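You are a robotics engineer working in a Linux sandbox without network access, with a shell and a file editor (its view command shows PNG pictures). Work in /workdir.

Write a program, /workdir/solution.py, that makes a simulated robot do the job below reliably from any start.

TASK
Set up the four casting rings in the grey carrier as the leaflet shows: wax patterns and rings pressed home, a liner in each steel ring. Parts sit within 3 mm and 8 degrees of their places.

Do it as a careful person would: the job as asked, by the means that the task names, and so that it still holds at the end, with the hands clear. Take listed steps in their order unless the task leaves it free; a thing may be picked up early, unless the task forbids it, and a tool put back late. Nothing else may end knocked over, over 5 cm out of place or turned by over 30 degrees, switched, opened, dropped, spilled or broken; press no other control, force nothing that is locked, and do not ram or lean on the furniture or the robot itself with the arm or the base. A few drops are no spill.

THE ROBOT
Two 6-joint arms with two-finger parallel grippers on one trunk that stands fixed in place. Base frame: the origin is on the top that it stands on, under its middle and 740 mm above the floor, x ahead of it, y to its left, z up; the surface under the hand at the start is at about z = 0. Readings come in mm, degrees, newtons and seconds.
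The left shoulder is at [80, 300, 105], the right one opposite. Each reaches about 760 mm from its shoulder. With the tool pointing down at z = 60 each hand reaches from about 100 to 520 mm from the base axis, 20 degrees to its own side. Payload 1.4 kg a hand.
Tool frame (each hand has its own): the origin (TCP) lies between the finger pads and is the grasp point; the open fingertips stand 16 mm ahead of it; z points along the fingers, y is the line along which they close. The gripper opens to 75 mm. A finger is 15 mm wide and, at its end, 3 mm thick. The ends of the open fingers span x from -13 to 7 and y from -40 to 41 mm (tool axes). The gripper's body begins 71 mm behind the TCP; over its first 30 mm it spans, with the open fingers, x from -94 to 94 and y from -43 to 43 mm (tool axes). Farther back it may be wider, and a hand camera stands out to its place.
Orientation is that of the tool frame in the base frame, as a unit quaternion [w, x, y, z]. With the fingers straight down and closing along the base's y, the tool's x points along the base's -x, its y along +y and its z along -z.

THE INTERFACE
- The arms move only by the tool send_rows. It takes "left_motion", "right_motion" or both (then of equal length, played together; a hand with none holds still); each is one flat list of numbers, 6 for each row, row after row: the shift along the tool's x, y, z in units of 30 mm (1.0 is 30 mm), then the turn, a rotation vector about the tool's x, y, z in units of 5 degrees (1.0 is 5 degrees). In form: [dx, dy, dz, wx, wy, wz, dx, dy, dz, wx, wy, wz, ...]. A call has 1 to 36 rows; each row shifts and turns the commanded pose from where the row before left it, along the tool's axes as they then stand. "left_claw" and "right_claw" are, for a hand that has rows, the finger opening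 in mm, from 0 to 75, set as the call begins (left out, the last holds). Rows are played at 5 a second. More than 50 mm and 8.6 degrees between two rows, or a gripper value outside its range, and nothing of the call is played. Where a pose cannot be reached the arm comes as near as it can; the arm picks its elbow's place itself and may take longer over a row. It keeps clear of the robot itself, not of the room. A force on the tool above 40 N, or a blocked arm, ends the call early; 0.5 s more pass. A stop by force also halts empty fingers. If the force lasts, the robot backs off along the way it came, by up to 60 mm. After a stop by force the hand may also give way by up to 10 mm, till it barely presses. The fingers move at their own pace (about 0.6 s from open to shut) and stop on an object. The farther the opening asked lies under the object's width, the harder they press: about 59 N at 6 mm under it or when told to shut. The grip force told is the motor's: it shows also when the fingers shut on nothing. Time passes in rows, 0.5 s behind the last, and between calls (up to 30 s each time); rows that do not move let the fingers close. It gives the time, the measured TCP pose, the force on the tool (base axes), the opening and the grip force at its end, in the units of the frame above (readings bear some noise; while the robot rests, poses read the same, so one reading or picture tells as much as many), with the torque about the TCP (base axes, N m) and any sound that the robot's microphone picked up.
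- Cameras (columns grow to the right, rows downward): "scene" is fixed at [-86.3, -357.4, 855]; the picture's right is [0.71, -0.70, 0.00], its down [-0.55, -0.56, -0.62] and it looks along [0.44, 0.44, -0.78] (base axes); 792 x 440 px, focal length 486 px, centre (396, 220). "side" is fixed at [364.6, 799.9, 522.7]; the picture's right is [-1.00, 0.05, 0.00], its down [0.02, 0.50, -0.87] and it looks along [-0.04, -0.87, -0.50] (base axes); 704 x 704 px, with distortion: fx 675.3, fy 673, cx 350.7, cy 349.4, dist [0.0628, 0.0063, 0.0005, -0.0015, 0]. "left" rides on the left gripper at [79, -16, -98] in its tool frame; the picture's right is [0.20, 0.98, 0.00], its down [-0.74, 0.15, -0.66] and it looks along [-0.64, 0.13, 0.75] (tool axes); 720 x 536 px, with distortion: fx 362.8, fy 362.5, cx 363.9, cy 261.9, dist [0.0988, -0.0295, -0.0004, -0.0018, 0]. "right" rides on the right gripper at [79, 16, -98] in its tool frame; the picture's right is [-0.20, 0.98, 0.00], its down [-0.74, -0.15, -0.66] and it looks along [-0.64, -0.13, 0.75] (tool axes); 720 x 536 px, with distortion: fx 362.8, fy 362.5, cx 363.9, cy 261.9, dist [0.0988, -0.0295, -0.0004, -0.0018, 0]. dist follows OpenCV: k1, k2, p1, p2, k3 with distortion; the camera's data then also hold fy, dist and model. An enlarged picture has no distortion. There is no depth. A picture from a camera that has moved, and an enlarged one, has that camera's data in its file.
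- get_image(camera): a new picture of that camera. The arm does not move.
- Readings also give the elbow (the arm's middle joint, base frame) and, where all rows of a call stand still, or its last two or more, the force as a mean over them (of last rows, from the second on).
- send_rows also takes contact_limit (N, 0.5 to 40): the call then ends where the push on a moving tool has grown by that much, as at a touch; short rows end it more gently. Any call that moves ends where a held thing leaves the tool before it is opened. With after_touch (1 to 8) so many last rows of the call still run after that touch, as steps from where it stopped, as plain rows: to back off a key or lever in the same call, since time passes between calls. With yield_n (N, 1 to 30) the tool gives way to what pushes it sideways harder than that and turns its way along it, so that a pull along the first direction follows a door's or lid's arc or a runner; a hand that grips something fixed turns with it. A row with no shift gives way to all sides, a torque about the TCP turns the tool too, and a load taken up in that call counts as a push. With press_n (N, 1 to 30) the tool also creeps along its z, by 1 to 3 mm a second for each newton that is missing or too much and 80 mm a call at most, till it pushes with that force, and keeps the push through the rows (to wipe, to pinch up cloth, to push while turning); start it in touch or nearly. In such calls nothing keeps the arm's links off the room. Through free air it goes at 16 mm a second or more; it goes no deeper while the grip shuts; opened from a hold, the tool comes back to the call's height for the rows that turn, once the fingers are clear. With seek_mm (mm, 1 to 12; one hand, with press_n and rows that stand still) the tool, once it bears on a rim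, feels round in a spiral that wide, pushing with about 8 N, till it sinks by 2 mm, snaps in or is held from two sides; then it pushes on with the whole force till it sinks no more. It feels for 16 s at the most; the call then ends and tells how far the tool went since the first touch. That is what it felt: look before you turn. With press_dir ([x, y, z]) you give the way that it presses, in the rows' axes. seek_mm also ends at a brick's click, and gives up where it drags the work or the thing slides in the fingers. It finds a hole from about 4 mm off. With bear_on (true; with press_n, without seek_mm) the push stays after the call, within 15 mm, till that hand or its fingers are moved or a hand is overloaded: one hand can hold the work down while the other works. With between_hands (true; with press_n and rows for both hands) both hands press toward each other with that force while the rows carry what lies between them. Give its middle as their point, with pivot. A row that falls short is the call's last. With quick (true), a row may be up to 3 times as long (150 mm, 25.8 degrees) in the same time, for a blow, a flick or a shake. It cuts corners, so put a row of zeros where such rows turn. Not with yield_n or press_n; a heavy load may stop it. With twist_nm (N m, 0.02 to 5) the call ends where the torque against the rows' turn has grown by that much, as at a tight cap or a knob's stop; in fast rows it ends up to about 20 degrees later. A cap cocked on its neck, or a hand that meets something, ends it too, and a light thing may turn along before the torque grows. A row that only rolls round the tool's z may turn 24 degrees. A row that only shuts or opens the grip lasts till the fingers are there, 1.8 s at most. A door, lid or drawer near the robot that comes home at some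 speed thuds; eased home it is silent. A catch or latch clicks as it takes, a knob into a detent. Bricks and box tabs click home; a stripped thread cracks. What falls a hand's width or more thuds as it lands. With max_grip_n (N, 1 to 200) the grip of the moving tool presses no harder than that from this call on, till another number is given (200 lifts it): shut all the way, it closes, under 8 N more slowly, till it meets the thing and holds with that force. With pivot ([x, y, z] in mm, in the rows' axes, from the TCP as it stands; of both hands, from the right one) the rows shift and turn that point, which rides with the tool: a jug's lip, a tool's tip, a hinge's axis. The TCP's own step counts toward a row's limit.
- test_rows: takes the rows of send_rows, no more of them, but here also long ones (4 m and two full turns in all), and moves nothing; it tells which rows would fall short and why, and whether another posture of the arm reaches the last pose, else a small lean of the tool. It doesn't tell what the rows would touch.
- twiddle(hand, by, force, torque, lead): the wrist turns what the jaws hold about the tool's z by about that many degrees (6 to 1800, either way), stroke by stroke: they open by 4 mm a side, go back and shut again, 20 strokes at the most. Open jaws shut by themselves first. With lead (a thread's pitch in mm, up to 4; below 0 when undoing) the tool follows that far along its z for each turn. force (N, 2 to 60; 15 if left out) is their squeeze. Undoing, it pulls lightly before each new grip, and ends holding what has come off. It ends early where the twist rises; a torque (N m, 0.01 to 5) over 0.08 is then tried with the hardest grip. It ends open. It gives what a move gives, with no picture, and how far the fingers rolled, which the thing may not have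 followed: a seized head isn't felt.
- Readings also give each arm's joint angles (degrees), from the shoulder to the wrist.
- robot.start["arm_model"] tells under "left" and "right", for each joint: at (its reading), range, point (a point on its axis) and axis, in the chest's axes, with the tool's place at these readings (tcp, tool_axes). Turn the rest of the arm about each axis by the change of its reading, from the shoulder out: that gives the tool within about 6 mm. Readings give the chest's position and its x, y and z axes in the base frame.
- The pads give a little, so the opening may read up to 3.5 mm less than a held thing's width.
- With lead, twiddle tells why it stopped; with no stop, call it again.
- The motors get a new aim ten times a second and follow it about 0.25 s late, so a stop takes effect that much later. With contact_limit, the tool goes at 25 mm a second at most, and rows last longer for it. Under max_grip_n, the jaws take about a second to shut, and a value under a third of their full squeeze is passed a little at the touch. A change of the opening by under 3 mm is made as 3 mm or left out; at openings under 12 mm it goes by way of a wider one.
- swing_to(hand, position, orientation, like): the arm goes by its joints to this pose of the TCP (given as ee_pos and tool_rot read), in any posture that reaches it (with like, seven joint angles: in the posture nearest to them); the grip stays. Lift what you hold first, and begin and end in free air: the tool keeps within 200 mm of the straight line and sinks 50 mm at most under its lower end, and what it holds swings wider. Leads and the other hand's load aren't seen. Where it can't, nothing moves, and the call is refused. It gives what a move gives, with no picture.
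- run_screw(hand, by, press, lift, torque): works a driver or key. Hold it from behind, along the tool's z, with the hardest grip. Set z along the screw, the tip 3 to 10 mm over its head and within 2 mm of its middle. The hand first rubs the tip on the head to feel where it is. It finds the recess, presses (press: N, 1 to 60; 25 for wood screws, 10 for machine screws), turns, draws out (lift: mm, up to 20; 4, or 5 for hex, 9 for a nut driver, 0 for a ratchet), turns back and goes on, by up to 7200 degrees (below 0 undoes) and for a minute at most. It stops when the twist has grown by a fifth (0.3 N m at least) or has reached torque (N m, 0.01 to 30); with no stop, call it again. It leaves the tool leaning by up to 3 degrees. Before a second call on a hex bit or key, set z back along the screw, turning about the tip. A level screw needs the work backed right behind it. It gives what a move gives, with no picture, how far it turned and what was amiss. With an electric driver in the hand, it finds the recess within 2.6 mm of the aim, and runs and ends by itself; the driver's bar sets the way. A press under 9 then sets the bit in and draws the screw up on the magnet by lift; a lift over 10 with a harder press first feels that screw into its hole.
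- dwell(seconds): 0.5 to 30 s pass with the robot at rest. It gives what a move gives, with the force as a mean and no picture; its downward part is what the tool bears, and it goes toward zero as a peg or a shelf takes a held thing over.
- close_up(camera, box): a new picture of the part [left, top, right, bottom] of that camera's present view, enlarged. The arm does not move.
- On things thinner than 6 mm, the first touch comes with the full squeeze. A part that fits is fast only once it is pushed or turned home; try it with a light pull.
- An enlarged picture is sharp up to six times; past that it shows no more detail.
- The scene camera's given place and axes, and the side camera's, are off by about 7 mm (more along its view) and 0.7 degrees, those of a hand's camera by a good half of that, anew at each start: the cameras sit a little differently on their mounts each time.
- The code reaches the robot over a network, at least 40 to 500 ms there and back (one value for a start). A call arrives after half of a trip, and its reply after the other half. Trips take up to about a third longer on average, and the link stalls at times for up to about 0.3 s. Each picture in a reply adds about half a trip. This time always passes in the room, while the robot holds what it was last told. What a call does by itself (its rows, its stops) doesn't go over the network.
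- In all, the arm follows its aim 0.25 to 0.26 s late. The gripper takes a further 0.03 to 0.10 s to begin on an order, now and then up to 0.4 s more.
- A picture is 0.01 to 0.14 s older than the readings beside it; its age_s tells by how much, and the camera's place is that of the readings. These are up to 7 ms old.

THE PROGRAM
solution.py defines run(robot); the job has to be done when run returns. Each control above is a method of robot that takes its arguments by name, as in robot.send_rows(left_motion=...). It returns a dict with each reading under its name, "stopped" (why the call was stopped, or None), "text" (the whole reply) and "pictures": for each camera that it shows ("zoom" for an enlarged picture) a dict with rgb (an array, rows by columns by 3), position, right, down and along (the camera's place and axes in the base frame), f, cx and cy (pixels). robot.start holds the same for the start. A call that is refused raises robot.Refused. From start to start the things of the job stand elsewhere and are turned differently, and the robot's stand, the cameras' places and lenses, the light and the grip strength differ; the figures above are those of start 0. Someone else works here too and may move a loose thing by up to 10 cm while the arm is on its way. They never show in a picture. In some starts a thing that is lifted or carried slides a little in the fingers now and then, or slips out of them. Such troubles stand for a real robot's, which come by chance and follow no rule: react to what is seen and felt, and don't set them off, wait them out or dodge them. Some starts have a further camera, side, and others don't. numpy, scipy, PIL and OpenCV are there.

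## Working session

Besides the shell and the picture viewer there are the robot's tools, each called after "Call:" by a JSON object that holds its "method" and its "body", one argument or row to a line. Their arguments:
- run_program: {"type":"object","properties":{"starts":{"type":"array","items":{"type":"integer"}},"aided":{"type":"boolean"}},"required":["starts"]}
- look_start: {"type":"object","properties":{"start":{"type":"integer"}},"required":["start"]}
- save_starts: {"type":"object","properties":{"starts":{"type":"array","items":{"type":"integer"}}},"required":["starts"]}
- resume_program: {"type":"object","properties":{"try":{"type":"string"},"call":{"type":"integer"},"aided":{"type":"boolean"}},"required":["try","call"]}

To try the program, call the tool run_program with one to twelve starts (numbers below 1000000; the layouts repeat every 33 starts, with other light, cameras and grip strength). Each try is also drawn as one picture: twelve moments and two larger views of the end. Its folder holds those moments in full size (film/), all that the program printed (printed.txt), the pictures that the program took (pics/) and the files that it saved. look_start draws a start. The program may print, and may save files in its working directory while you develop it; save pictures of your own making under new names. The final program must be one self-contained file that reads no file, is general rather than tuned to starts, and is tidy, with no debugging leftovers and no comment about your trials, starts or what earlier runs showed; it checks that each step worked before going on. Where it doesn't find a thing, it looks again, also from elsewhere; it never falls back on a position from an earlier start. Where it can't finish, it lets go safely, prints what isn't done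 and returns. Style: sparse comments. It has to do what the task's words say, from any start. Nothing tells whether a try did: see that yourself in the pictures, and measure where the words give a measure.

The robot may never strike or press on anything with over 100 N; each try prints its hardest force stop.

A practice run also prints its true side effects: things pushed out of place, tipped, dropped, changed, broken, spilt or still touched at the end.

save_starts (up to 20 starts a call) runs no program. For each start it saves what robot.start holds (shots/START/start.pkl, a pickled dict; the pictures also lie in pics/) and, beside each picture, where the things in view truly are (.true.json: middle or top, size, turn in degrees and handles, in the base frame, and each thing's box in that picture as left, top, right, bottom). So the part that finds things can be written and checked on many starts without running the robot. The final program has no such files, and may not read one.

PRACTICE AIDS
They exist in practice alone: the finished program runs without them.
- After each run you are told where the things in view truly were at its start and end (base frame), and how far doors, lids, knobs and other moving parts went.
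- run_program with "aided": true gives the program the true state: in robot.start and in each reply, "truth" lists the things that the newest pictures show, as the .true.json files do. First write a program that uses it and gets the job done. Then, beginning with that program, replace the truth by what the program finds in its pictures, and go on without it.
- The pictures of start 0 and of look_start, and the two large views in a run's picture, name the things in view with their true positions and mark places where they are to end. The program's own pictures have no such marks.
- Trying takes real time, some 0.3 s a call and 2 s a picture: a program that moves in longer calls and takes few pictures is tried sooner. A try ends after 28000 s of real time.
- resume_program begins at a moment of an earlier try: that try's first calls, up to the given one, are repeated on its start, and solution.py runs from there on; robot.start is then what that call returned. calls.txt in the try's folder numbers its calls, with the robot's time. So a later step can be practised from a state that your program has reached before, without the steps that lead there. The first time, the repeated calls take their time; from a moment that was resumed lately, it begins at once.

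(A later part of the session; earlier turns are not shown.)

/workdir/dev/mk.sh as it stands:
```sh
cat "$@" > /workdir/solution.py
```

```bash
cd /workdir; cat src/d_things.py
```

```text
# ---------------------------------------------------------------- the things on the table

def tube(radius, wall, height):
    return Shape(circles=[(0, 0, z, r) for r in (radius, radius - wall) for z in (height, 0)],
                 walls=[(radius, 0, radius, height)], solids=[(radius - wall, radius, 0, height)])


def sprue_base(radius):
    return Shape(circles=[(0, 0, 17, radius), (0, 0, 22, 5.6), (0, 0, 0, radius), (0, 0, 17, radius - 2.5),
                          (0, 0, 22, 3.55)], walls=[(radius, 0, radius, 17), (11, 4.7, 5.6, 22)],
                 solids=[(radius - 2.5, radius, 0, 17), (0, radius, 0, 4.7), (0, 5.6, 0, 22), (0, 8, 0, 14)])


def wax_pattern(head):
    shape = Shape(circles=[(0, 0, .2, 1.2)], walls=[(2, 1.5, 2, 17)], spheres=[(21.2, 3.9)],
                  solids=[(0, 1.2, .2, 2), (0, 2, 1.5, 19), (0, 3.3, 19, 24), (0, head, 29, 36)])
    shape.balls = np.array([(0, 0, 2, 2), (0, 0, 10, 2), (0, 0, 21, 4), (0, 0, 31, .8 * head)])
    return shape


class Part:
    def __init__(self, kind, pocket, name, colour, shape, rests):
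        """rests lists the poses in which the part can lie on the table, with its middle over the origin."""
        self.kind, self.pocket, self.name, self.colour, self.shape = kind, pocket, name, colour, shape
        self.rests, self.pose, self.trouble = rests, None, 'what it goes into is not ready'
        self.placed = self.seen = self.snapped = self.done = False
        self.frame = 32 if kind == 'pattern' else 52
        self.soft = kind != 'pattern' and 'steel' not in name
        self.middle, self.squash = shape.height / 2 * UP, np.eye(4)

    @property
    def centre(self):
        return apply(self.pose, self.middle)

    @property
    def underside(self):
        """The height of the lowest point."""
        _, outer, bottom, top = self.shape.solids.T
        return (self.pose[2, 3] + self.pose[2, 2] * np.array([bottom, top]) - outer * np.sin(lean(self.pose))).min()

    def distance(self, points):
        p = apply(inv(self.pose), points.reshape(-1, 3)).reshape(points.shape)
        if self.kind == 'pattern':
            return (length(p[..., None, :] - self.shape.balls[:, :3]) - self.shape.balls[:, 3]).min(-1)
        height = 18 if self.kind == 'base' else self.shape.height
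        return slab_distance(length(p[..., :2]) - self.shape.radius, abs(p[..., 2] - height / 2) - height / 2)

    def is_gone(self, views):
        """Whether pictures show bare table where the part was."""
        if self.kind == 'pattern':
            points = apply(self.pose, grid([-3, 0, 3], [-3, 0, 3], [21, 31]))
        else:
            points = apply(self.pose @ turn(Z, np.arange(6) * np.pi / 3), grid([self.shape.radius - 4], [0], [4, 13]))
        empty, seen = emptiness(views, points.reshape(-1, 3))
        return empty.sum() > .8 * seen.sum()

    def hides(self, eye, points):
        rays = unit(eye - points)
        along = ((self.centre - points) * rays).sum(-1)
        hidden = length(points + np.maximum(along, 0)[:, None] * rays - self.centre) < 42
        steps = np.maximum(along[hidden, None] + np.arange(-40, 40, 1.2), 1.5)
        marched = apply(inv(self.pose), (points[hidden, None] + rays[hidden, None] * steps[..., None]).reshape(-1, 3))
        hidden[hidden] = self.shape.contains(marched, .4).reshape(steps.shape).any(-1)
        return hidden


class Carrier:
    name = 'carrier'
    shape = Shape(circles=DISCS.circles + [(*POCKETS[c], 14, BASE_RADII[c] + .75) for c in COLOURS],
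                  lines=[((75 * s, -60, 14), (75 * s, 60, 14)) for s in (-1, 1)]
                  + [((-62, 73 * s, 14), (62, 73 * s, 14)) for s in (-1, 1)])

    def __init__(self, pose):
        self.pose = pose

    def distance(self, points):
        p = apply(inv(self.pose), points.reshape(-1, 3)).reshape(points.shape)
        return slab_distance(abs(p[..., 0]) - 75, abs(p[..., 1]) - 73, p[..., 2] - 14)

    def hides(self, eye, points):
        return self.distance(points) < 1


def slab_distance(*gaps):
    gaps = np.stack(gaps, -1)
    return length(np.maximum(gaps, 0)) + np.minimum(gaps.max(-1), 0)


def parts_list():
    """The parts in the order of the leaflet's steps."""
    def lying(height, tilt, middle):
        return shift(z=height) @ turn(Y, tilt * DEG) @ shift(z=-middle)

    parts = [Part('base', c, c + ' sprue base', c, sprue_base(BASE_RADII[c]), [np.eye(4)]) for c in COLOURS]
    parts += [Part('pattern', c, c + ' wax pattern', c, wax_pattern(head),
                   [lying(1.7 + 18 * np.cos(tilt * DEG), tilt, 18)])
              for c, head, tilt in zip(COLOURS, (5, 10, 12, 13), (87, 87, 77, 72))]
    for kind, pocket, name, colour, radius, wall, height in [
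            ('ring', 'red', 'small steel ring', 'grey', 17, 1.5, 54),
            ('ring', 'green', 'green silicone ring', 'green', 20, 2.9, 54),
            ('ring', 'yellow', 'yellow silicone ring', 'yellow', 22.5, 2.9, 54),
            ('ring', 'blue', 'large steel ring', 'grey', 25, 1.5, 54),
            ('liner', 'red', 'small ring liner', 'grey', 14.7, 1.5, 50),
            ('liner', 'blue', 'large ring liner', 'grey', 22.7, 1.5, 50)]:
        parts.append(Part(kind, pocket, name, colour, tube(radius, wall, height),
                          [np.eye(4), lying(radius, 90, height / 2)]))
    return parts


def mean_over_views(views, points, judge):
    """The mean of judge(view, selection) over the views that show each point."""
    total, count = np.zeros(len(points)), np.zeros(len(points))
    for view in views:
        weight = view.shows(points) * np.clip(2.4 - length(points - view.eye) / 250, 0, 1)
        if weight.any():
            total[weight > 0] += weight[weight > 0] * judge(view, weight > 0)
            count += weight
    return total / (count + .7)


def colour_score(views, colour, points):
    return mean_over_views(views, points, lambda view, k: view.sample(view.colour(colour), view.project(points[k])))


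def likeness(views, part, T, slack):
    """How well the pictures agree with a part at each of many poses that may be slack mm off."""
    def sides(view, k, z, aside):
        across = unit(np.cross(T[k, :3, 2], T[k, :3, 3] - view.eye))
        return apply(T[k], z[:, None] * UP) + aside[:, None] * across[:, None]

    def rims(view, k):
        angle = np.arange(12)[:, None] * np.pi / 6
        out, along = np.c_[np.cos(angle), np.sin(angle), 0 * angle], np.c_[-np.sin(angle), np.cos(angle), 0 * angle]
        r, _, _, top = part.shape.walls[0]
        points = apply(T[k], np.vstack([r * out + z * UP for _, _, z, r in part.shape.circles[:2]]))
        points = np.hstack([points, sides(view, k, *grid(np.array([.2, .5, .8]) * top, [-r, r]).T)])
        tangents = np.vstack([along, along, [UP] * 6]) @ np.swapaxes(T[k, :3, :3], 1, 2)
        return view.agreement(points, tangents, slack).mean(-1)

    def stem(view, k):
        z, aside, worth = np.array([(2, 0, 2), (6, 0, 1), (10, 0, 1), (14, 0, 1), (18, 0, 1), (21, 2, 1), (21, -2, 1),
                                    (26, 0, 1), (-3.5, 0, -2)]
                                   + [(z, aside, -1.2) for z in (1, 7, 13) for aside in (-4.5, 4.5)]).T
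        return view.sample(view.colour(part.colour), view.project(sides(view, k, z, aside))) @ worth / 9

    return mean_over_views(views, apply(T, part.middle / 2), stem if part.kind == 'pattern' else rims)


def support(views, shape, T, slack, screens=()):
    """How strongly the pictures show a shape's outline, from 0 to 1."""
    found = [view.agreement(apply(T, points), tangents @ T[:3, :3].T, slack)
             for view in views for points, tangents in [visible_outline(view, shape, T, 2., screens)] if len(points)]
    return np.concatenate([np.zeros(25), *found]).mean()


def candidates(views, part, places, count):
    """The likeliest resting poses of a part over some places on the table, each with a score."""
    found = []
    for rest in part.rests:
        upright = lean(rest) == 0
        probe = apply(rest, part.middle) + (UP * 8 if part.kind == 'base' else 0)
        kept = places if upright and part.colour == 'grey' else \
            places[colour_score(views, part.colour, places + probe) > (.5 if part.colour == 'grey' else .3)]
        yaws = np.arange(0, 1 if upright else 360 if part.kind == 'pattern' else 180, 9) * DEG
        poses = (shift(*kept.T)[:, None] @ turn(Z, yaws) @ rest).reshape(-1, 4, 4)
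        scores, centres = likeness(views, part, poses, 2), apply(poses, part.middle)
        for _ in range(count):
            if not (scores > .12).any():
                break
            score, T, centre = scores.max(), poses[scores.argmax()], centres[scores.argmax()]
            scores[length(centres - centre) < 15] = 0
            if part.kind != 'pattern':
                near = sorted((v for v in views if v.shows(centre)), key=lambda view: length(view.eye - centre))[:7]
                T = fit(near, part.shape, T, shift(*centre), [4, 4, 1, .02, .02, .15], (4, 3, 2, 1.5), 3.)[0]
                score = support(near, part.shape, T, 1)
            found.append((score, T))
    return sorted(found, key=lambda pair: -pair[0])


def measure(views, part, T, pivot, spread, screens=(), finest=.4):
    """Searches around a pose, then fits. Gives the part's pose and the share of its outline that matches."""
    x, T = np.zeros(6), T @ part.squash
    for scale in (1, .6, .3):
        trials = x + rng.normal(size=(1200, 6)) * scale
        scores = likeness(views, part, nudged(T, trials * spread, pivot), 2.5 * scale) - .008 * (trials ** 2).sum(-1)
        x = trials[np.argsort(-scores)[:8]].mean(0)
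    fits = [fit(views, part.shape, start, pivot, spread, np.geomspace(2, finest, 4), 1., screens)
            for start in (T, nudged(T, x * spread, pivot))]
    T, share = max(fits, key=lambda pair: pair[1])
    return T @ inv(part.squash), share


class Leaflet:
    WIDTH, HEIGHT, LEAN = 420, 265, .53

    def __init__(self, pose):
        self.pose = pose

    def distance(self, points):
        x, y, z = np.moveaxis(apply(inv(self.pose), points.reshape(-1, 3)).reshape(points.shape), -1, 0)
        return slab_distance((self.LEAN * z - x) / np.hypot(1, self.LEAN), abs(y) - self.WIDTH / 2, z - self.HEIGHT) - 3


def emptiness(views, points):
    """For each point, how many pictures show bare table through it, and how many show it at all."""
    empty, seen = np.zeros((2, len(points)))
    for view in views:
        near = np.flatnonzero(abs(points - view.eye)[:, :2].max(-1) < 520)
        pixels = view.project(points[near])
        shown = view.sample(view.robot_depth(), pixels) > 1e5
        table = cv2.erode(view.colour('table').astype(np.uint8), np.ones((3, 3))) > 0
        empty[near] += shown & view.sample(table, pixels)
        seen[near] += shown
    return empty, seen


def footprint_scores(views, poses, inside, outside):
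    """For each pose of a footprint, how well the table is covered inside it and bare outside."""
    low, high = poses[:, :2, 3].min(0) - 240, poses[:, :2, 3].max(0) + 240
    xs, ys = (np.arange(a, b, 2.) for a, b in zip(low, high))
    empty, seen = emptiness(views, grid(xs, ys, [0.]))
    covered = (np.clip(1 - 6 * empty / (seen + .1), -1, 1) * (seen > 0)).reshape(len(xs), -1)
    return sum(sign * ndimage.map_coordinates(covered, ((apply(poses, point)[:, :2] - low) / 2).T, order=0)
               for points, sign in ((inside, 1), (outside, -1)) for point in points)


def find_leaflets(views):
    half = Leaflet.WIDTH / 2
    inside = np.vstack([grid([3, 30], np.linspace(3 - half, half - 3, 12), [0]),
                        grid([10, 20, 40], [3 - half, half - 3], [0])])
    outside = np.vstack([grid([-3, -8], np.linspace(-half, half, 12), [0]),
                         grid([10, 20, 40], [-3 - half, half + 3], [0])])
    x, y, yaw = grid(np.arange(420, 620, 3), np.arange(-700, 750, 4), np.arange(-15, 16) * DEG).T
    poses, leaflets = shift(x, y) @ turn(Z, yaw), []
    scores = footprint_scores(views, poses, inside, outside)
    while scores.max() > 15:
        k = scores.argmax()
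        leaflets.append(Leaflet(poses[k]))
        scores[abs(y - y[k]) < Leaflet.WIDTH] = 0
    return leaflets


def track_carrier(views, last):
    """The carrier's rough pose, somewhere around its last one."""
    x, y, yaw = grid(np.arange(-130, 131, 2.5), np.arange(-130, 131, 2.5), np.arange(-30, 31, 2) * DEG).T
    poses, along = shift(x, y) @ last @ turn(Z, yaw), np.linspace(-58, 58, 9)
    inside, outside = (np.vstack([grid([-75 - gap, 75 + gap], along, [0]), grid(along, [-73 - gap, 73 + gap], [0])])
                       for gap in (-2, 4))
    scores = footprint_scores(views, poses, inside, outside)
    x, y, yaw = (v[scores > scores.max() - 1.5].mean() for v in (x, y, yaw))
    return shift(x, y) @ last @ turn(Z, yaw)


class Clutter:
    """Whatever else stands on the table: the space that no picture shows to be empty."""
    STEP, CORNER = 5., np.array([-60., -520., 2.])

    def __init__(self, views):
        shape = (146, 270, 22)
        points = self.CORNER + self.STEP * grid(*map(np.arange, shape))
        empty, seen = (a.reshape(shape) for a in emptiness(views, points))
        solid, points = empty < np.clip(.25 * seen, .5, 3.5), points.reshape(*shape, 3)
        solid[..., 3:] = np.logical_and.accumulate(solid[..., 3:], -1)
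        self.ground, self.bare = points[..., 0, :] * [1, 1, 0], ~solid[..., 0]
        self.table = ndimage.binary_closing(np.pad(self.bare, 10), iterations=9)[10:-10, 10:-10]
        crowded = (self.ground[..., 1] < -100) & (self.ground[..., 0] > 130)
        self.height = (solid * points[..., 2]).max(-1) * (self.table | crowded)
        self.height = np.where(self.ground[..., 0] < 130, np.minimum(self.height, 5), self.height)
        self.explain([])

    def explain(self, things):
        """Takes known things off the map."""
        for thing in things:
            margin = 8 if isinstance(thing, Part) else 18
            self.height *= np.minimum(*(thing.distance(self.ground + z * UP) for z in (4, 15))) > margin
        blobs = ndimage.label(ndimage.binary_opening(self.height > 0, np.ones((3, 3))))[0]
        large = (blobs > 0) & (np.bincount(blobs.ravel())[blobs] > 30)
        self.height = ndimage.grey_opening(self.height, (2, 2)) * ndimage.binary_dilation(large)
        self.field = ndimage.distance_transform_edt(np.arange(40) * self.STEP > self.height[..., None] - 1) * self.STEP

    def cells(self, points):
        return np.moveaxis((points - self.CORNER) / self.STEP, -1, 0)

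    def on_table(self, points):
        return ndimage.map_coordinates(self.table, self.cells(points)[:2], order=0)

    def distance(self, points):
        return ndimage.map_coordinates(self.field, self.cells(points), order=1, mode='nearest') - self.STEP / 2
```

```bash
cd /workdir; cat src/e_world.py src/x_dev.py src/fake.py src/mk.sh
```

```text
# ---------------------------------------------------------------- the room and the ways through it

MAST = np.array([(0, 0, 15, 58)] + [(-.28 * z, 0, z, 42) for z in range(60, 700, 35)], float)
ARM_FOOT = np.array([(60, 300, z, 52) for z in (20, 65)], float)
TIPS = 24


class World:
    def __init__(self, robot):
        self.robot = robot
        self.arms = [Arm(robot, name) for name in ('left', 'right')]
        self.parts, self.leaflets, self.clutter, self.carrier = parts_list(), [], None, None
        self.views, self.in_doubt = [], False

    def loose(self, ignore=()):
        """The parts whose place is known and that no hand holds."""
        return [p for p in self.parts if p.pose is not None and p not in ignore and all(p is not a.held for a in self.arms)]

    def other(self, arm):
        return self.arms[arm is self.arms[0]]

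    def robot_balls(self, arm):
        """All of the robot that does not belong to this arm's moving links."""
        other = self.other(arm)
        return np.vstack([MAST, ARM_FOOT, ARM_FOOT * [1, -1, 1, 1], other.balls(other.q, other.width, load=False)])

    def look(self, arm, point=None, half=None):
        other = self.other(arm)
        fingers = place_balls(other.tool, finger_balls(FINGER_FILLING, other.width))
        return View(arm, np.vstack([self.robot_balls(arm), fingers, arm.balls(arm.q, arm.width)[-14:]]), point, half)

    def apart(self, balls, arm, q):
        """The distance between balls and an arm at given joint angles."""
        theirs = arm.balls(q, arm.width)
        mine, theirs = (b[..., np.r_[0:52:5, 52:b.shape[-2]], :] for b in (balls, theirs))
        return (length(mine[..., None, :3] - theirs[:, :3]) - mine[..., None, 3] - theirs[:, 3]).min((-1, -2))

    def room(self, arm, q, width, ignore=(), load=True, alone=False):
        """The least distance between an arm and everything else. Fingertips may touch the table and the carrier."""
        balls = arm.balls(q, width, load)
        p, r = balls[..., :3], balls[..., 3]
        x, y, z = np.moveaxis(p, -1, 0)
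        if self.clutter is None:
            gap = np.minimum.reduce([(455 + .5 * z - x) * .89, z - np.clip(60 - .5 * (y + 100), 60, 100), 720 - abs(y)])
        else:
            gap = np.minimum(z, self.carrier.distance(p)) + 4 + 16 * (np.arange(z.shape[-1]) < TIPS)
            for thing in [self.clutter] + self.leaflets + self.loose(ignore):
                gap = np.minimum(gap, thing.distance(p))
        gap, other = np.minimum((gap - r)[..., :-3].min(-1), arm.body_gap(q, balls) / 2), self.other(arm)
        return gap if alone else np.minimum(gap, self.apart(balls, other, other.q) - 15 - arm.shyness)

    def margins(self, arm, q, width):
        """The room, and the height over anything that may have been put on the table unseen."""
        balls = arm.balls(q, width)[..., :-5, :]
        return np.stack([self.room(arm, q, width), (balls[..., 2] - balls[..., 3]).min(-1) - 32], -1)

    def route(self, arm, goal, width):
        """Joint waypoints to a goal, with margins that may shrink only near either end."""
        start = arm.q
        ends = np.array([start, goal])
        levers = np.array([500, 500, 400, 280, 220, 150.])
        at_ends = self.margins(arm, ends, width)

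        def passable(a, b):
            q = np.linspace(a, b, int(length((b - a) * levers) / 25) + 3)
            away = length((q[:, None] - ends) * levers)[..., None]
            return (self.margins(arm, q, width) > np.minimum(18, (at_ends - 2 + .1 * away).min(1))).all()

        if passable(start, goal):
            return [goal]
        trees = [[start]], [[goal]]
        for k in range(400):
            t = (k % 2, rng.uniform())[k > 11]
            T = arm.tool_at(start + t * (goal - start))
            q = arm.joints_for(shift(z=rng.uniform(20, 100)) @ T) if k < 12 else \
                start + t * (goal - start) + rng.normal([0, -8, -12, 0, 0, 0], 6 + k / 20) * DEG * [1, 1, 1, 1.5, 1.5, 2]
            q = np.clip(q, arm.low + 3 * DEG, arm.high - 3 * DEG)
            if np.isnan(q).any() or self.margins(arm, q, width).min() < (18, 10)[k % 3 == 2]:
                continue
            found = []
            for tree in trees:
                near = sorted(tree, key=lambda path: length((path[-1] - q) * levers))[:2]
                path = next((path for path in [tree[0]] + near if passable(path[-1], q)), None)
                if path:
                    tree.append(path + [q])
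                    found.append(path)
            if len(found) == 2:
                return found[0][1:] + [q] + found[1][::-1]
        raise Setback('no free way')

    def travel(self, arm, goal, width=None):
        if np.isnan(goal).any():
            raise Setback('out of reach')
        arm.follow(self.route(arm, goal, arm.width if width is None else max(width, arm.width)), width=width, hold=2)

    def park(self, arm):
        goal = np.array([55 * arm.side, -25, 5, -12, 0, 0]) * DEG
        if abs(arm.q - goal).max() > 4 * DEG:
            self.travel(arm, goal)

    def sees(self, arm, q, points, width=0.):
        """Which points the camera would see from these joint angles."""
        camera = arm.tool_at(q) @ arm.lens_pose()
        p = apply(inv(camera), points)
        inside = (abs(p[:, 0]) < .85 * p[:, 2]) & (p[:, 1] > -.62 * p[:, 2]) & (p[:, 1] < .25 * p[:, 2])
        own = arm.balls(q, width)
        balls = np.vstack([np.delete(own, np.s_[69:76], 0), self.robot_balls(arm)])
        inside[inside] = ~blocked(camera[:3, 3], points[inside], balls + [0, 0, 0, 2])
        return inside, camera[:3, 3]

    def survey_poses(self, arm, count):
        """Joint angles from which the camera covers this arm's half of the table."""
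        points = grid(np.arange(0, 601, 30), np.arange(-90, 750 if arm.side > 0 else 420, 30) * arm.side, [10.])
        q = rng.uniform([-100, -60, -50, -50, -40, -112], [100, 50, 45, -5, 40, 112], (2500, 6)) * DEG
        T = arm.tool_at(q)
        q = q[(T[:, 2, 3] > 110) & (T[:, 2, 3] < 300) & ((T @ arm.mount)[:, 2, 2] < -.45)]
        q = q[self.room(arm, q, 0) > 30]
        worth = []
        for pose in q:
            seen, eye = self.sees(arm, pose, points)
            reach = length(points - eye)
            worth.append(seen * np.clip((520 - reach) / 150, 0, 1) * np.clip((eye[2] / reach - .5) / .2, 0, 1))
        worth, wanted, chosen = np.array(worth), np.ones(len(points)), []
        for _ in range(count):
            best = (worth @ wanted).argmax()
            wanted *= 1 - .65 * worth[best]
            worth[abs(q - q[best]).max(-1) < 15 * DEG] = 0
            chosen.append(q[best])
        return chosen

    def tour(self, arm, poses):
        """Takes a whole picture at each of the poses."""
        poses, views = list(poses), []
        while poses:
            q = poses.pop(int(length((np.array(poses) - arm.q) * [2, 1, 1, 1, 1, 1]).argmin()))
            try:
                self.travel(arm, q, 0)
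                views.append(self.look(arm))
            except Setback:
                continue
        self.views += views
        return views

    def survey(self):
        self.views = []
        for arm in self.arms:
            self.tour(arm, self.survey_poses(arm, 10 if arm.side > 0 else 7))
            self.park(arm)

    def target_poses(self, arm, point, count, taken):
        """Joint angles that differ as much as may be and all see a point."""
        corners, q = point + grid([-60, 0, 60], [-60, 0, 60], [0]), np.zeros((0, 6))
        for far in (300, 300, 400, 520, 700):
            more = look_poses(arm, point, (.65 * far, far), 4000)
            more = more[arm.tool_at(more)[:, 2, 3] < 280][:500]
            q = np.vstack([q] + [pose for pose in more[self.room(arm, more, 0) > 28]
                                 for seen, eye in [self.sees(arm, pose, corners)]
                                 if seen.all() and eye[2] > .3 * length(eye - point)])
            if len(q) > 4 * count:
                break
        chosen = []
        for _ in range(min(count, len(q))):
            others = np.array(taken + chosen or [arm.q])
            chosen.append(q[length((q[:, None] - others) * [2, 1.5, 1.5, 1, 1, .6]).min(-1).argmax()])
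        return chosen

    def balance(self):
        """Takes each camera's colour cast from the table, and where it sees its own fingertips."""
        points = grid(np.arange(120, 430, 10), np.arange(-280, 300, 10), [0.])
        for arm in self.arms:
            views = [view for view in self.views if view.arm is arm]
            if views:
                samples = [view.sample(view.chroma(), view.project(points))[view.shows(points)] for view in views]
                arm.cast = (np.median(np.vstack(samples), 0) - TABLE_CHROMA).astype(np.float32)
                arm.fingertip = find_fingertip(views)
        for view in self.views:
            view.cache = {}

    def sight_carrier(self, views):
        return [(view, inv(view.pose) @ T) for view in views for T in [find_discs(view)] if T is not None]

    def get_bearings(self):
        """Looks over the whole table and calibrates both arms on the carrier. Gives the carrier's pose."""
        for arm in self.arms:
            arm.swing(np.r_[arm.q[0], 0, 0, -20 * DEG, 0, arm.q[5]])
        for arm in self.arms:
            self.park(arm)
        for _ in range(3):
            self.survey()
            self.balance()
            sightings = self.sight_carrier(self.views)
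            if not sightings:
                continue
            carrier, misses = calibrate(self.arms, sightings)
            for arm in self.arms:
                taken = []
                for count in (3, 8, 4, 4):
                    if sum(view.arm is arm for view, _ in sightings) < 11 or len(taken) < 8:
                        poses = self.target_poses(arm, carrier[:3, 3], count, taken)
                        sightings += self.sight_carrier(self.tour(arm, poses))
                        carrier, misses = calibrate(self.arms, sightings)
                        taken += poses
                self.park(arm)
            if len(misses) > 9 and np.percentile(misses, 80) < 5:
                for view in self.views:
                    view.update()
                return carrier
        raise Setback('the carrier was not found')

    def map_table(self):
        self.carrier = Carrier(self.get_bearings())
        self.leaflets, self.clutter = find_leaflets(self.views), Clutter(self.views)
        self.find(self.parts, self.views)
        self.clutter.explain([self.carrier] + self.leaflets + self.loose())

    def remap(self):
        """Looks over the table again, for the carrier and for the parts that are not where they were."""
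        for arm in self.arms:
            self.park(arm)
        self.survey()
        self.move_carrier(max((self.fit_carrier(pose) for pose in (self.carrier.pose, track_carrier(self.views, self.carrier.pose))),
                              key=lambda pair: pair[1])[0])
        lost = [part for part in self.parts if not part.placed and (part.pose is None or part.is_gone(self.views))]
        self.clutter = Clutter(self.views)
        self.find(lost, self.views)
        note('found', [(p.name, None if p.pose is None else p.centre) for p in lost])
        self.clutter.explain([self.carrier] + self.leaflets + self.loose())

    def fit_carrier(self, pose):
        self.move_carrier(pose)
        near = sorted(self.views, key=lambda view: length(view.eye - pose[:3, 3]) + 1e3 * ~view.shows(pose[:3, 3]))[:5]
        pose, _ = search(near, self.carrier.shape, pose, pose, [4, 4, .01, 1e-4, 1e-4, .02], self.loose(), 3.)
        note('carrier', pose[:2, 3], support(near, self.carrier.shape, pose, 1.5, self.loose()))
        return pose, support(near, self.carrier.shape, pose, 1.5, self.loose())

    def move_carrier(self, pose):
        for part in self.parts:
            if part.placed:
                part.pose = pose @ inv(self.carrier.pose) @ part.pose
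        self.carrier.pose = pose

    def find(self, parts, views):
        """Searches pictures for parts, wherever nothing else is known to be."""
        for part in parts:
            part.pose = None
        places = grid(np.arange(-30, 660, 3.), np.arange(-400, 800, 3.), [0.])
        places = places[self.clutter.on_table(places)]
        for patterns in (False, True):
            for thing in [self.carrier] + self.leaflets + self.loose():
                places = places[thing.distance(places + 10 * UP) > 3]
            found = [(score, part, T) for part in parts if (part.kind == 'pattern') == patterns
                     for score, T in candidates(views, part, places, 3)]
            for score, part, T in sorted(found, key=lambda entry: -entry[0]):
                free = all(other.distance(apply(T, part.middle) * [1, 1, .5]) > 3 for other in self.loose())
                if part.pose is None and score > .25 and free:
                    part.pose = T

    def viewpoints(self, arm, point, size, subject):
        """Joint angles from which the camera sees around a point, the rays to the camera, and how good each view is."""
        q, eyes, around = [], [], point + grid([-size, 0, size], [-size, 0, size], [0])
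        for near, far in ((150, 250), (220, 340), (320, 520)):
            more = look_poses(arm, point, (near, far), 5000, (-60, 35))[:700]
            for pose in more[self.margins(arm, more, 0).min(-1) > 14][:250]:
                seen, eye = self.sees(arm, pose, around)
                if seen.sum() > 7:
                    q, eyes = q + [pose], eyes + [eye]
            if len(q) > 25:
                break
        if not q:
            raise Setback('it cannot be seen')
        eyes = np.array(eyes)
        rays = around + unit(eyes[:, None] - around) * np.arange(20, 260, 9.)[:, None, None, None]
        hidden = np.any([thing.distance(rays) < 2 for thing in self.leaflets + self.loose(subject) + [self.clutter]], (0, 1))
        return np.array(q), eyes, -length(eyes - point) / 600 - 1.5 * hidden.mean(-1)

    def two_sides(self, point, size, subject):
        """Brings a camera to two places from which it sees a point well, and yields its arm at each."""
        arm = min(self.arms, key=lambda arm: length(arm.shoulder[:3, 3] - point))
        self.park(self.other(arm))
        q, eyes, worth = self.viewpoints(arm, point, size, subject)
        rays = unit(eyes - point)
        first = (worth + rays[:, 2] - length(q - arm.q) / 15).argmax()
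        second = (worth + length(np.cross(rays, rays[first])) + .6 * rays[:, 2] - length(q - q[first]) / 12).argmax()
        for k in (first, second):
            self.travel(arm, q[k], 0)
            yield arm


import os, pickle, time
np.set_printoptions(precision=1, suppress=True, linewidth=170)
SAVE = True
LOG = dict(n=0, file=None, robot=None, part='')


def note(*a):
    with open('log.txt', 'a') as f:
        print('[%d]' % LOG['robot'].calls, *[round(float(x), 2) if isinstance(x, (float, np.floating)) else x for x in a], file=f)


def show(tag, views, part, pose, share, *extra, screens=()):
    LOG['n'] += 1
    ims = []
    for v in views:
        im = (255 * (v.rgb / 255.) ** .7).astype(np.uint8).copy()
        T = pose @ getattr(part, 'squash', np.eye(4))
        pts, _ = visible_outline(v, part.shape, T, 2., screens)
        for p in v.project(apply(T, pts)):
            cv2.circle(im, (int(round(p[0])), int(round(p[1]))), 1, (255, 0, 255), -1)
        cv2.putText(im, '%d %s %.2f' % (LOG['n'], tag, share), (8, 28), 0, .9, (255, 255, 255), 2)
        ims.append(cv2.resize(im, (720, 540)))
    cv2.imwrite('v%03d.jpg' % LOG['n'], np.hstack(ims)[..., ::-1])
    if SAVE:
        pickle.dump(dict(views=[{k: (v.name if k == 'arm' else v) for k, v in v.__dict__.items() if k != 'cache'} for v in views], pose=pose, name=getattr(part, 'name', 'carrier'),
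                     screens=[(p.name, p.pose) for p in screens], extra=extra, squash=getattr(part, 'squash', None)), open('v%03d.pkl' % LOG['n'], 'wb'))
    note('#%d' % LOG['n'], tag, 'share %.2f' % share, *extra)


class Proxy:
    def __init__(self, robot, calls=0):
        self.r, self.calls, self.start, self.Refused = robot, calls, robot.start, robot.Refused

    def __getattr__(self, name):
        if name.startswith('__') or name == 'r':
        def call(**k):
            self.calls += 1
            reply = getattr(self.r, name)(**k)
            if name != 'close_up':
                text = reply['text']
                odd = [l for l in text.split('\n') if any(w in l for w in ('sound', 'click', 'thud', 'crack', 'hear'))]
                if reply['stopped'] or odd:
                    note('!!', name, reply['stopped'], odd)
                self.last = reply
            return reply
        return call


def freeze(o):
    if isinstance(o, (Part, Carrier, Leaflet, Clutter, Arm)):
        return {k: v for k, v in o.__dict__.items() if k in ('pose', 'placed', 'snapped', 'done', 'errors', 'cast', 'lag_precision', 'lag_evidence', 'aim', 'q', 'width', 'lens', 'in_hand', 'height', 'ground', 'table', 'bare')}


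def checkpoint(w, part=None):
    if part is not None:
        note('=====', part.name, 't=%.0f' % (time.time() - LOG['t0']))
    d = dict(parts=[freeze(p) for p in w.parts], carrier=freeze(w.carrier), leaflets=[freeze(l) for l in w.leaflets],
             clutter=freeze(w.clutter), arms=[freeze(a) for a in w.arms], calls=w.robot.calls, start={k: v for k, v in w.robot.start.items() if k != 'pictures'})
    pickle.dump(d, open('ck%d.pkl' % w.robot.calls, 'wb'))


def restore(path, robot):
    d = pickle.load(open(path, 'rb'))
    robot.start = dict(d['start'], pictures={n: a['lens'] for n, a in zip(('left', 'right'), d['arms'])})
    robot.calls = d['calls']
    w = Job(robot)
    for o, s in zip(w.parts + w.arms, d['parts'] + d['arms']):
        o.__dict__.update(s)
    w.carrier, w.leaflets = Carrier(d['carrier']['pose']), [Leaflet(l['pose']) for l in d['leaflets']]
    w.clutter = Clutter.__new__(Clutter)
    w.clutter.__dict__.update(d['clutter'])
    w.clutter.explain([])
    return w


def run(robot):
    import traceback
    robot = LOG['robot'] = Proxy(robot)
    LOG['t0'] = time.time()
    w = restore(RESUME, robot) if RESUME else Job(robot)
    try:
        if not RESUME:
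            w.map_table()
            note('map', w.carrier.pose[:2, 3], [(p.name, None if p.pose is None else p.centre) for p in w.parts])
        experiment(w) if 'experiment' in globals() else w.work()
    except Exception:
        note(traceback.format_exc())
        print(traceback.format_exc()[-200:])
        if w.clutter is not None:
            checkpoint(w)
        return
    w.free_hands()
    checkpoint(w)
    note('END t=%.0f' % (time.time() - LOG['t0']))
    for part in w.parts:
        if not part.done:
            print(f'Not done: the {part.name} ({part.trouble}).')
import pickle,glob,sys
sys.path.insert(0,'/workdir/dev')
from v import mont,gam
for f in sorted(glob.glob('/workdir/src/[a-x]_*.py')): exec(compile(open(f).read(),f,'exec'))
np.set_printoptions(precision=2,suppress=True,linewidth=170)
def note(*a): print(*[round(float(x),2) if isinstance(x,(float,np.floating)) else x for x in a])
class Fake:
    class Refused(Exception):pass
    def __init__(s,start): s.start=start
def load(path,errors=True):
    d=pickle.load(open(path,'rb'));w=Job(Fake(d['start']))
    if errors:
        for a,e in zip(w.arms,d['errors']):a.errors=e
    for v in d['views']:
        o=View.__new__(View);o.__dict__.update(v);o.arm=w.arms[v['hand']=='right'];o.cache={};w.views.append(o)
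    w.data=d;w.truth={t['name']:t for t in d['start'].get('truth',[])}
    return w
def rundir(run): return glob.glob('/workdir/runs/%s*'%run)[0]
def world(run,call=None):
    cks=sorted(int(f.split('ck')[-1][:-4]) for f in glob.glob(rundir(run)+'/ck*.pkl'))
    return restore(rundir(run)+'/ck%d.pkl'%(call or cks[0]),Fake(None))
def shot(w,run,n):
    d=pickle.load(open(rundir(run)+'/v%03d.pkl'%n,'rb'));V=[]
    for v in d['views']:
        o=View.__new__(View);o.__dict__.update(v);o.arm=w.arms[v['arm']=='right'];o.cache={};V.append(o)
    P={p.name:p for p in w.parts};P['carrier']=w.carrier;S=[]
    for name,pose in d['screens']:P[name].pose=pose;S.append(P[name])
    P[d['name']].squash=d.get('squash')
    return V,P[d['name']],d['pose'],S
def draw(v,shape,T,screens=(),g=.6):
    im=gam(v.rgb,g).copy();pts,_=visible_outline(v,shape,T,2.,screens)
    for p in v.project(apply(T,pts)):cv2.circle(im,(int(round(p[0]*8)),int(round(p[1]*8))),10,(255,0,255),-1,cv2.LINE_AA,3)
    return im
# usage: mk.sh [resume checkpoint] [python expr of part indices] [experiment file]
cd /workdir/src; (cat [a-w]_*.py x_dev.py; echo; echo "RESUME='$1'"; echo "ONLY=${2:-range(14)}"; [ -n "$3" ] && cat $3) > /workdir/solution.py; true
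```

```bash
cd /workdir; sed -n 1,215p src/f_job.py
```

```text
# ---------------------------------------------------------------- planning

PAD = np.array([0., 0., 9.])
SPINS = np.arange(0, 360, 10) * DEG
# The height in a part's own frame at which it is gripped.
GRIP = {'base': 15.5, 'pattern': 32, 'ring': 36, 'liner': 48}
# Heights over the table: a part's foot once home, the mouth that it enters, its foot on arrival and when let go.
SEAT = {'base': 8.4, 'pattern': 20.1, 'ring': 13.9, 'liner': 13.9}
MOUTH = {'base': 14, 'pattern': 30.4, 'ring': 25.4, 'liner': 67.9}
ARRIVAL = {'base': 40, 'pattern': 56, 'ring': 72, 'liner': 88}
RELEASE = {'base': 8.4, 'pattern': 23.6, 'ring': 17, 'liner': 30}


def opening(part):
    return min(75, 2 * part.shape.radius + 18)


def grasps(part, pose):
    """Tool poses that take a part, the part's pose in the tool for each, and how much each is disliked."""
    pad = np.array([-3., 0, 12]) if part.kind == 'pattern' else PAD
    if lean(pose) < 40 * DEG:
        tilts = {'base': (0, 15, 30), 'pattern': (0, 20, 40), 'ring': (0, 15, 30, 45), 'liner': (0, 15, 30)}[part.kind]
        yaws, tilts = grid(SPINS, np.unique(np.outer([-1, 1], tilts))).T
        tools = tool_pose(apply(pose, GRIP[part.kind] * UP), yaws, tilts * DEG) @ shift(*-pad)
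        return tools, inv(tools) @ pose, abs(tilts) / 5
    if part.kind == 'pattern':
        ends, tilts = pose[None], (-45, -30, -15, 0, 15, 30, 34, 38, 42, 46)
    else:
        ends, tilts = np.array([pose, pose @ shift(z=part.shape.height) @ turn(X, np.pi)]), (0, 15, 30, 34, 38, 42, 46)
    end, way, tilt, roll = grid(range(len(ends)), (1, -1), tilts, (0, -15, 15)).T
    ends, points = ends[end], apply(ends[end], GRIP[part.kind] * UP)
    yaws = np.arctan2(way * ends[:, 1, 2], way * ends[:, 0, 2])
    tools = tool_pose(points, yaws, way * tilt * DEG, roll * DEG) @ shift(*-pad)
    if part.kind == 'pattern':
        tips = place_balls(tools, finger_balls(FINGER, opening(part) - 8))
        tools[:, 2, 3] += np.maximum(points[:, 2] - 14, 0) + .7 - (tips[..., 2] - tips[..., 3]).min(-1)
    return tools, inv(tools) @ ends, 9. * (roll != 0)


def pressing_width(part):
    """The opening at which the fingertips bear on a part's crowns or on either side of its rim."""
    if part.kind == 'pattern':
        return 12 * (part.shape.radius > 11)
    inner, outer = part.shape.solids[0, :2]
    return inner + outer - (5 if part.kind == 'liner' else 3)


class Planner(World):
    def holder(self, part):
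        """The thing that a part goes into."""
        kind = 'ring' if part.kind == 'liner' else 'base'
        return self.carrier if part.kind == 'base' else next(p for p in self.parts if (p.kind, p.pocket) == (kind, part.pocket))

    def seat(self, part):
        return shift(*apply(self.carrier.pose, (*POCKETS[part.pocket], 0))[:2], SEAT[part.kind])

    def ease(self, arm, tools, width, ignore, rises=(0, 25, 55)):
        """The room that an arm has while it comes down to each tool pose; below zero where it can't."""
        q = np.array([arm.joints_for(shift(z=rise) @ tools) for rise in rises])
        ease = np.minimum((arm.slack(q).min(0) / DEG - 3) * 2, 15)
        for poses in q:
            if (ease > 0).any():
                ease[ease > 0] = np.minimum(ease[ease > 0], self.room(arm, poses[ease > 0], width, ignore, False, True))
        return np.where(ease > 0, ease, -99)

    def fitting(self, arm, part, in_hand):
        """The best tool pose for setting a held part into its seat, and the room there."""
        tools = shift(*self.seat(part)[:2, 3], RELEASE[part.kind]) @ turn(Z, SPINS) @ inv(in_hand)
        ease = self.ease(arm, tools, 2 * part.shape.radius + 10, [part, self.holder(part)], (0, 30, 65))
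        k = (ease - 2 * abs(np.nan_to_num(arm.joints_for(tools)[:, 4]))).argmax()
        return tools[k], ease[k]

    def pressing(self, part):
        """The arm, the tool pose and the point of the tool for pressing on a part in its seat."""
        yaws, tilts = grid(SPINS, [0, -12, 12, -25, 25]).T
        tips = np.c_[1 - 4.5 * np.sign(tilts), 0 * tilts, 16 + 0 * tilts]
        tools = tool_pose(apply(self.seat(part), part.shape.height * UP), yaws, tilts * DEG) @ shift(*-tips.T)
        inside = [p for p in self.parts if p.pocket == part.pocket]
        worth = np.array([self.ease(arm, tools, pressing_width(part), inside, (-5, 30)) - abs(tilts) / 3
                          - length(np.nan_to_num(arm.joints_for(tools)) * [1, 0, 0, 0, 0, 2]) for arm in self.arms])
        if worth.max() < -50:
            raise Setback('no room to press on it')
        side, k = np.unravel_index(worth.argmax(), worth.shape)
        return self.arms[side], tools[k], tips[k]

    def plan(self, part, aside=False):
        """The arm and the grasp for a part, and a move on the table that must come first, if any."""
        known = {}

        def fitting_ease(arm, in_hand):
            key = arm.name, *np.round(in_hand[:3, 2] * 20), *np.round(inv(in_hand)[2, 3:])
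            if key not in known:
                known[key] = self.fitting(arm, part, in_hand)[1] if in_hand[2, 2] < -.45 else -99
            return known[key]

        def direct(pose, most=np.inf):
            tools, holds, costs = grasps(part, pose)
            options = []
            for arm in self.arms:
                ease = np.array([fitting_ease(arm, hold) if cost < most else -99 for hold, cost in zip(holds, costs)], float)
                ease[ease > 0] = np.minimum(ease[ease > 0], self.ease(arm, tools[ease > 0], opening(part), [part]))
                worth = np.where(ease > 2.5, ease - costs, -99)
                options.append((worth.max(), arm, tools[worth.argmax()], holds[worth.argmax()]))
            return max(options, key=lambda option: option[0])

        worth, *choice = (-99,) if aside else direct(part.pose)
        best = (worth + 5, *choice, None)
        if best[0] < 11:
            tools, holds, costs = grasps(part, part.pose)
            takes = [(arm, self.ease(arm, tools, opening(part), [part])) for arm in self.arms]
            for move in self.free_moves(part):
                worth = direct(move @ part.pose, 8)[0]
                worth = max(worth, -12)
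                for arm, ease in takes:
                    k = np.flatnonzero((ease > 1) & (np.minimum(ease - costs, 20) + worth - 15 > best[0]))
                    both = np.minimum(ease[k], self.ease(arm, move @ tools[k], opening(part), [part])) - costs[k]
                    if len(k) and both.max() + worth - 15 > best[0]:
                        best = (both.max() + worth - 15, arm, tools[k[both.argmax()]], holds[k[both.argmax()]], move)
        if best[0] < -50:
            raise Setback('no way to take it')
        note('plan', part.name, 'worth %.1f' % best[0], best[1].name, 'tilt %.0f' % (lean(best[2] @ DOWN) / DEG), 'roll %.0f' % (np.arcsin(best[2][2, 1]) / DEG), best[4] is not None)
        return best[1:]

    def free_moves(self, part):
        """Moves in the table's plane that bring a part to a free place."""
        places = np.c_[rng.uniform([170, -200], [440, 330], (3000, 2)), np.zeros(3000)]
        places[:, 1] += max(0, self.carrier.pose[1, 3] - 200)
        things = [self.carrier, self.clutter] + self.leaflets + self.loose([part])
        room = np.min([thing.distance(places + z * UP) for thing in things for z in (10, 30)], 0)
        places = places[(room > part.shape.radius + 28) & self.clutter.on_table(places)][:240]
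        moves = shift(*places.T) @ turn(Z, rng.uniform(0, 2 * np.pi, len(places))) @ shift(*-part.centre[:2])
        return moves @ shift(z=-max(0, part.underside - 2))


# ---------------------------------------------------------------- the job

class Job(Planner):
    def inspect(self, part):
        """Measures a part on the table from two sides."""
        views = [self.look(arm, part.centre, part.frame) for arm in self.two_sides(part.centre, 22, [part])]
        tilt = .25 if part.kind == 'pattern' else .02
        for doubt in (1, 3):
            pose, share = measure(views, part, part.pose, shift(*part.centre),
                                  np.array([4, 4, 2, tilt, tilt, .2]) * doubt, self.loose([part]), 1.)
            show('inspect', views, part, pose, share, apply(pose, part.middle), lean(pose) / DEG)
            if share > .5:
                part.pose = pose
                return
        part.pose = None
        raise Setback('it is not where it was')

    def pick(self, arm, part, tool):
        self.park(self.other(arm))
        self.travel(arm, arm.joints_for(shift(z=55) @ tool), opening(part))
        view = self.look(arm, part.centre, part.frame)
        pose, share = measure([view], part, part.pose, shift(*part.centre), np.array([2, 2, .7, .01, .01, .03]),
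                              self.loose([part]))
        show('pregrasp', [view], part, pose, share)
        if share < .4:
            raise Setback('it has moved')
        tool = shift(*(apply(pose, part.middle) - part.centre) * [1, 1, part.kind != 'pattern']) @ tool
        part.pose = pose
        ok = arm.line_up(tool, PAD, 7, 1.)
        rest = arm.lower(PAD, apply(tool, PAD)[2])
        note('grasp miss', ok, untwist(inv(tool) @ arm.tool) * [1, 1, 1, 57, 57, 57], rest)
        if rest > 5:
            raise Setback('the fingers met something')
        arm.grip(0, 2 if part.soft else 14 if part.kind == 'pattern' else 30)
        arm.play([arm.aim], hold=2)
        note('width', arm.width, 2 * part.shape.radius)
        if not .7 * part.shape.radius < arm.width < 2 * part.shape.radius + 6:
            raise Setback('the grip missed it')
        arm.held, arm.in_hand, arm.taken_at = part, inv(arm.tool) @ part.pose, arm.tool
        arm.in_hand[1, 3] -= apply(arm.in_hand, GRIP[part.kind] * UP)[1]
        arm.glide(shift(z=55) @ arm.tool)
        self.feel(arm)

    def in_fingers(self, arm, views, tool, spread):
        """Measures the held part, which may have slid in the fingers."""
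        part = arm.held
        if part.soft:
            across = np.r_[arm.in_hand[1, :2], 0, 0]
            part.squash = np.eye(4) - np.outer(across, across) * max(0, 1 - (arm.width + 1.3) / 2 / part.shape.radius)
        found = []
        for doubt in ([1, 1, 1, 1, 1, 1], [3, 1, 3, 2, 5, 2]):
            found.append(measure(views, part, tool @ arm.in_hand, tool @ shift(*PAD), spread * doubt, self.loose()))
            if found[-1][1] > .6:
                break
        pose, share = max(found, key=lambda pair: pair[1])
        show('held', views, part, pose, share, untwist(inv(tool @ shift(*PAD)) @ pose @ inv(arm.in_hand) @ shift(*PAD)) * [1, 1, 1, 57, 57, 57], screens=self.loose())
        if share < .4:
            raise Setback('it cannot be made out in the fingers')
        arm.in_hand, part.pose = inv(tool) @ pose, pose

    def feel(self, arm):
        view = self.look(arm, apply(arm.tool @ arm.in_hand, arm.held.middle), 45)
        self.in_fingers(arm, [view], arm.tool, np.array([2, 2, 2, .15, .1, .15] if arm.held.kind == 'pattern' else
                                                        [2, 1, 2, .03, .1, .03]))

    def anchored(self, arm, part, height):
        """A picture of a part's place, its camera set right by the thing that the part goes into; None if that is not seen."""
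        holder, mouth = self.holder(part), np.r_[self.seat(part)[:2, 3], MOUTH[part.kind]]
        view = self.look(arm, mouth + height * UP, 62 if part.kind == 'base' else 48)
        screens, tilt = self.loose([holder]) + [self.carrier] * (part.kind != 'base'), .003 if part.kind == 'base' else .015
        if arm.held or self.other(arm).held:
            screens.append(part)
        found = []
        for doubt in (1, 3):
            spread = np.array([2, 2, 2, tilt, tilt, .005]) * doubt
            found.append(search([view], holder.shape, holder.pose, shift(*mouth), spread, screens, 1 + .5 * doubt))
            if found[-1][1] > .55:
                break
        pose, share = max(found, key=lambda pair: pair[1])
```

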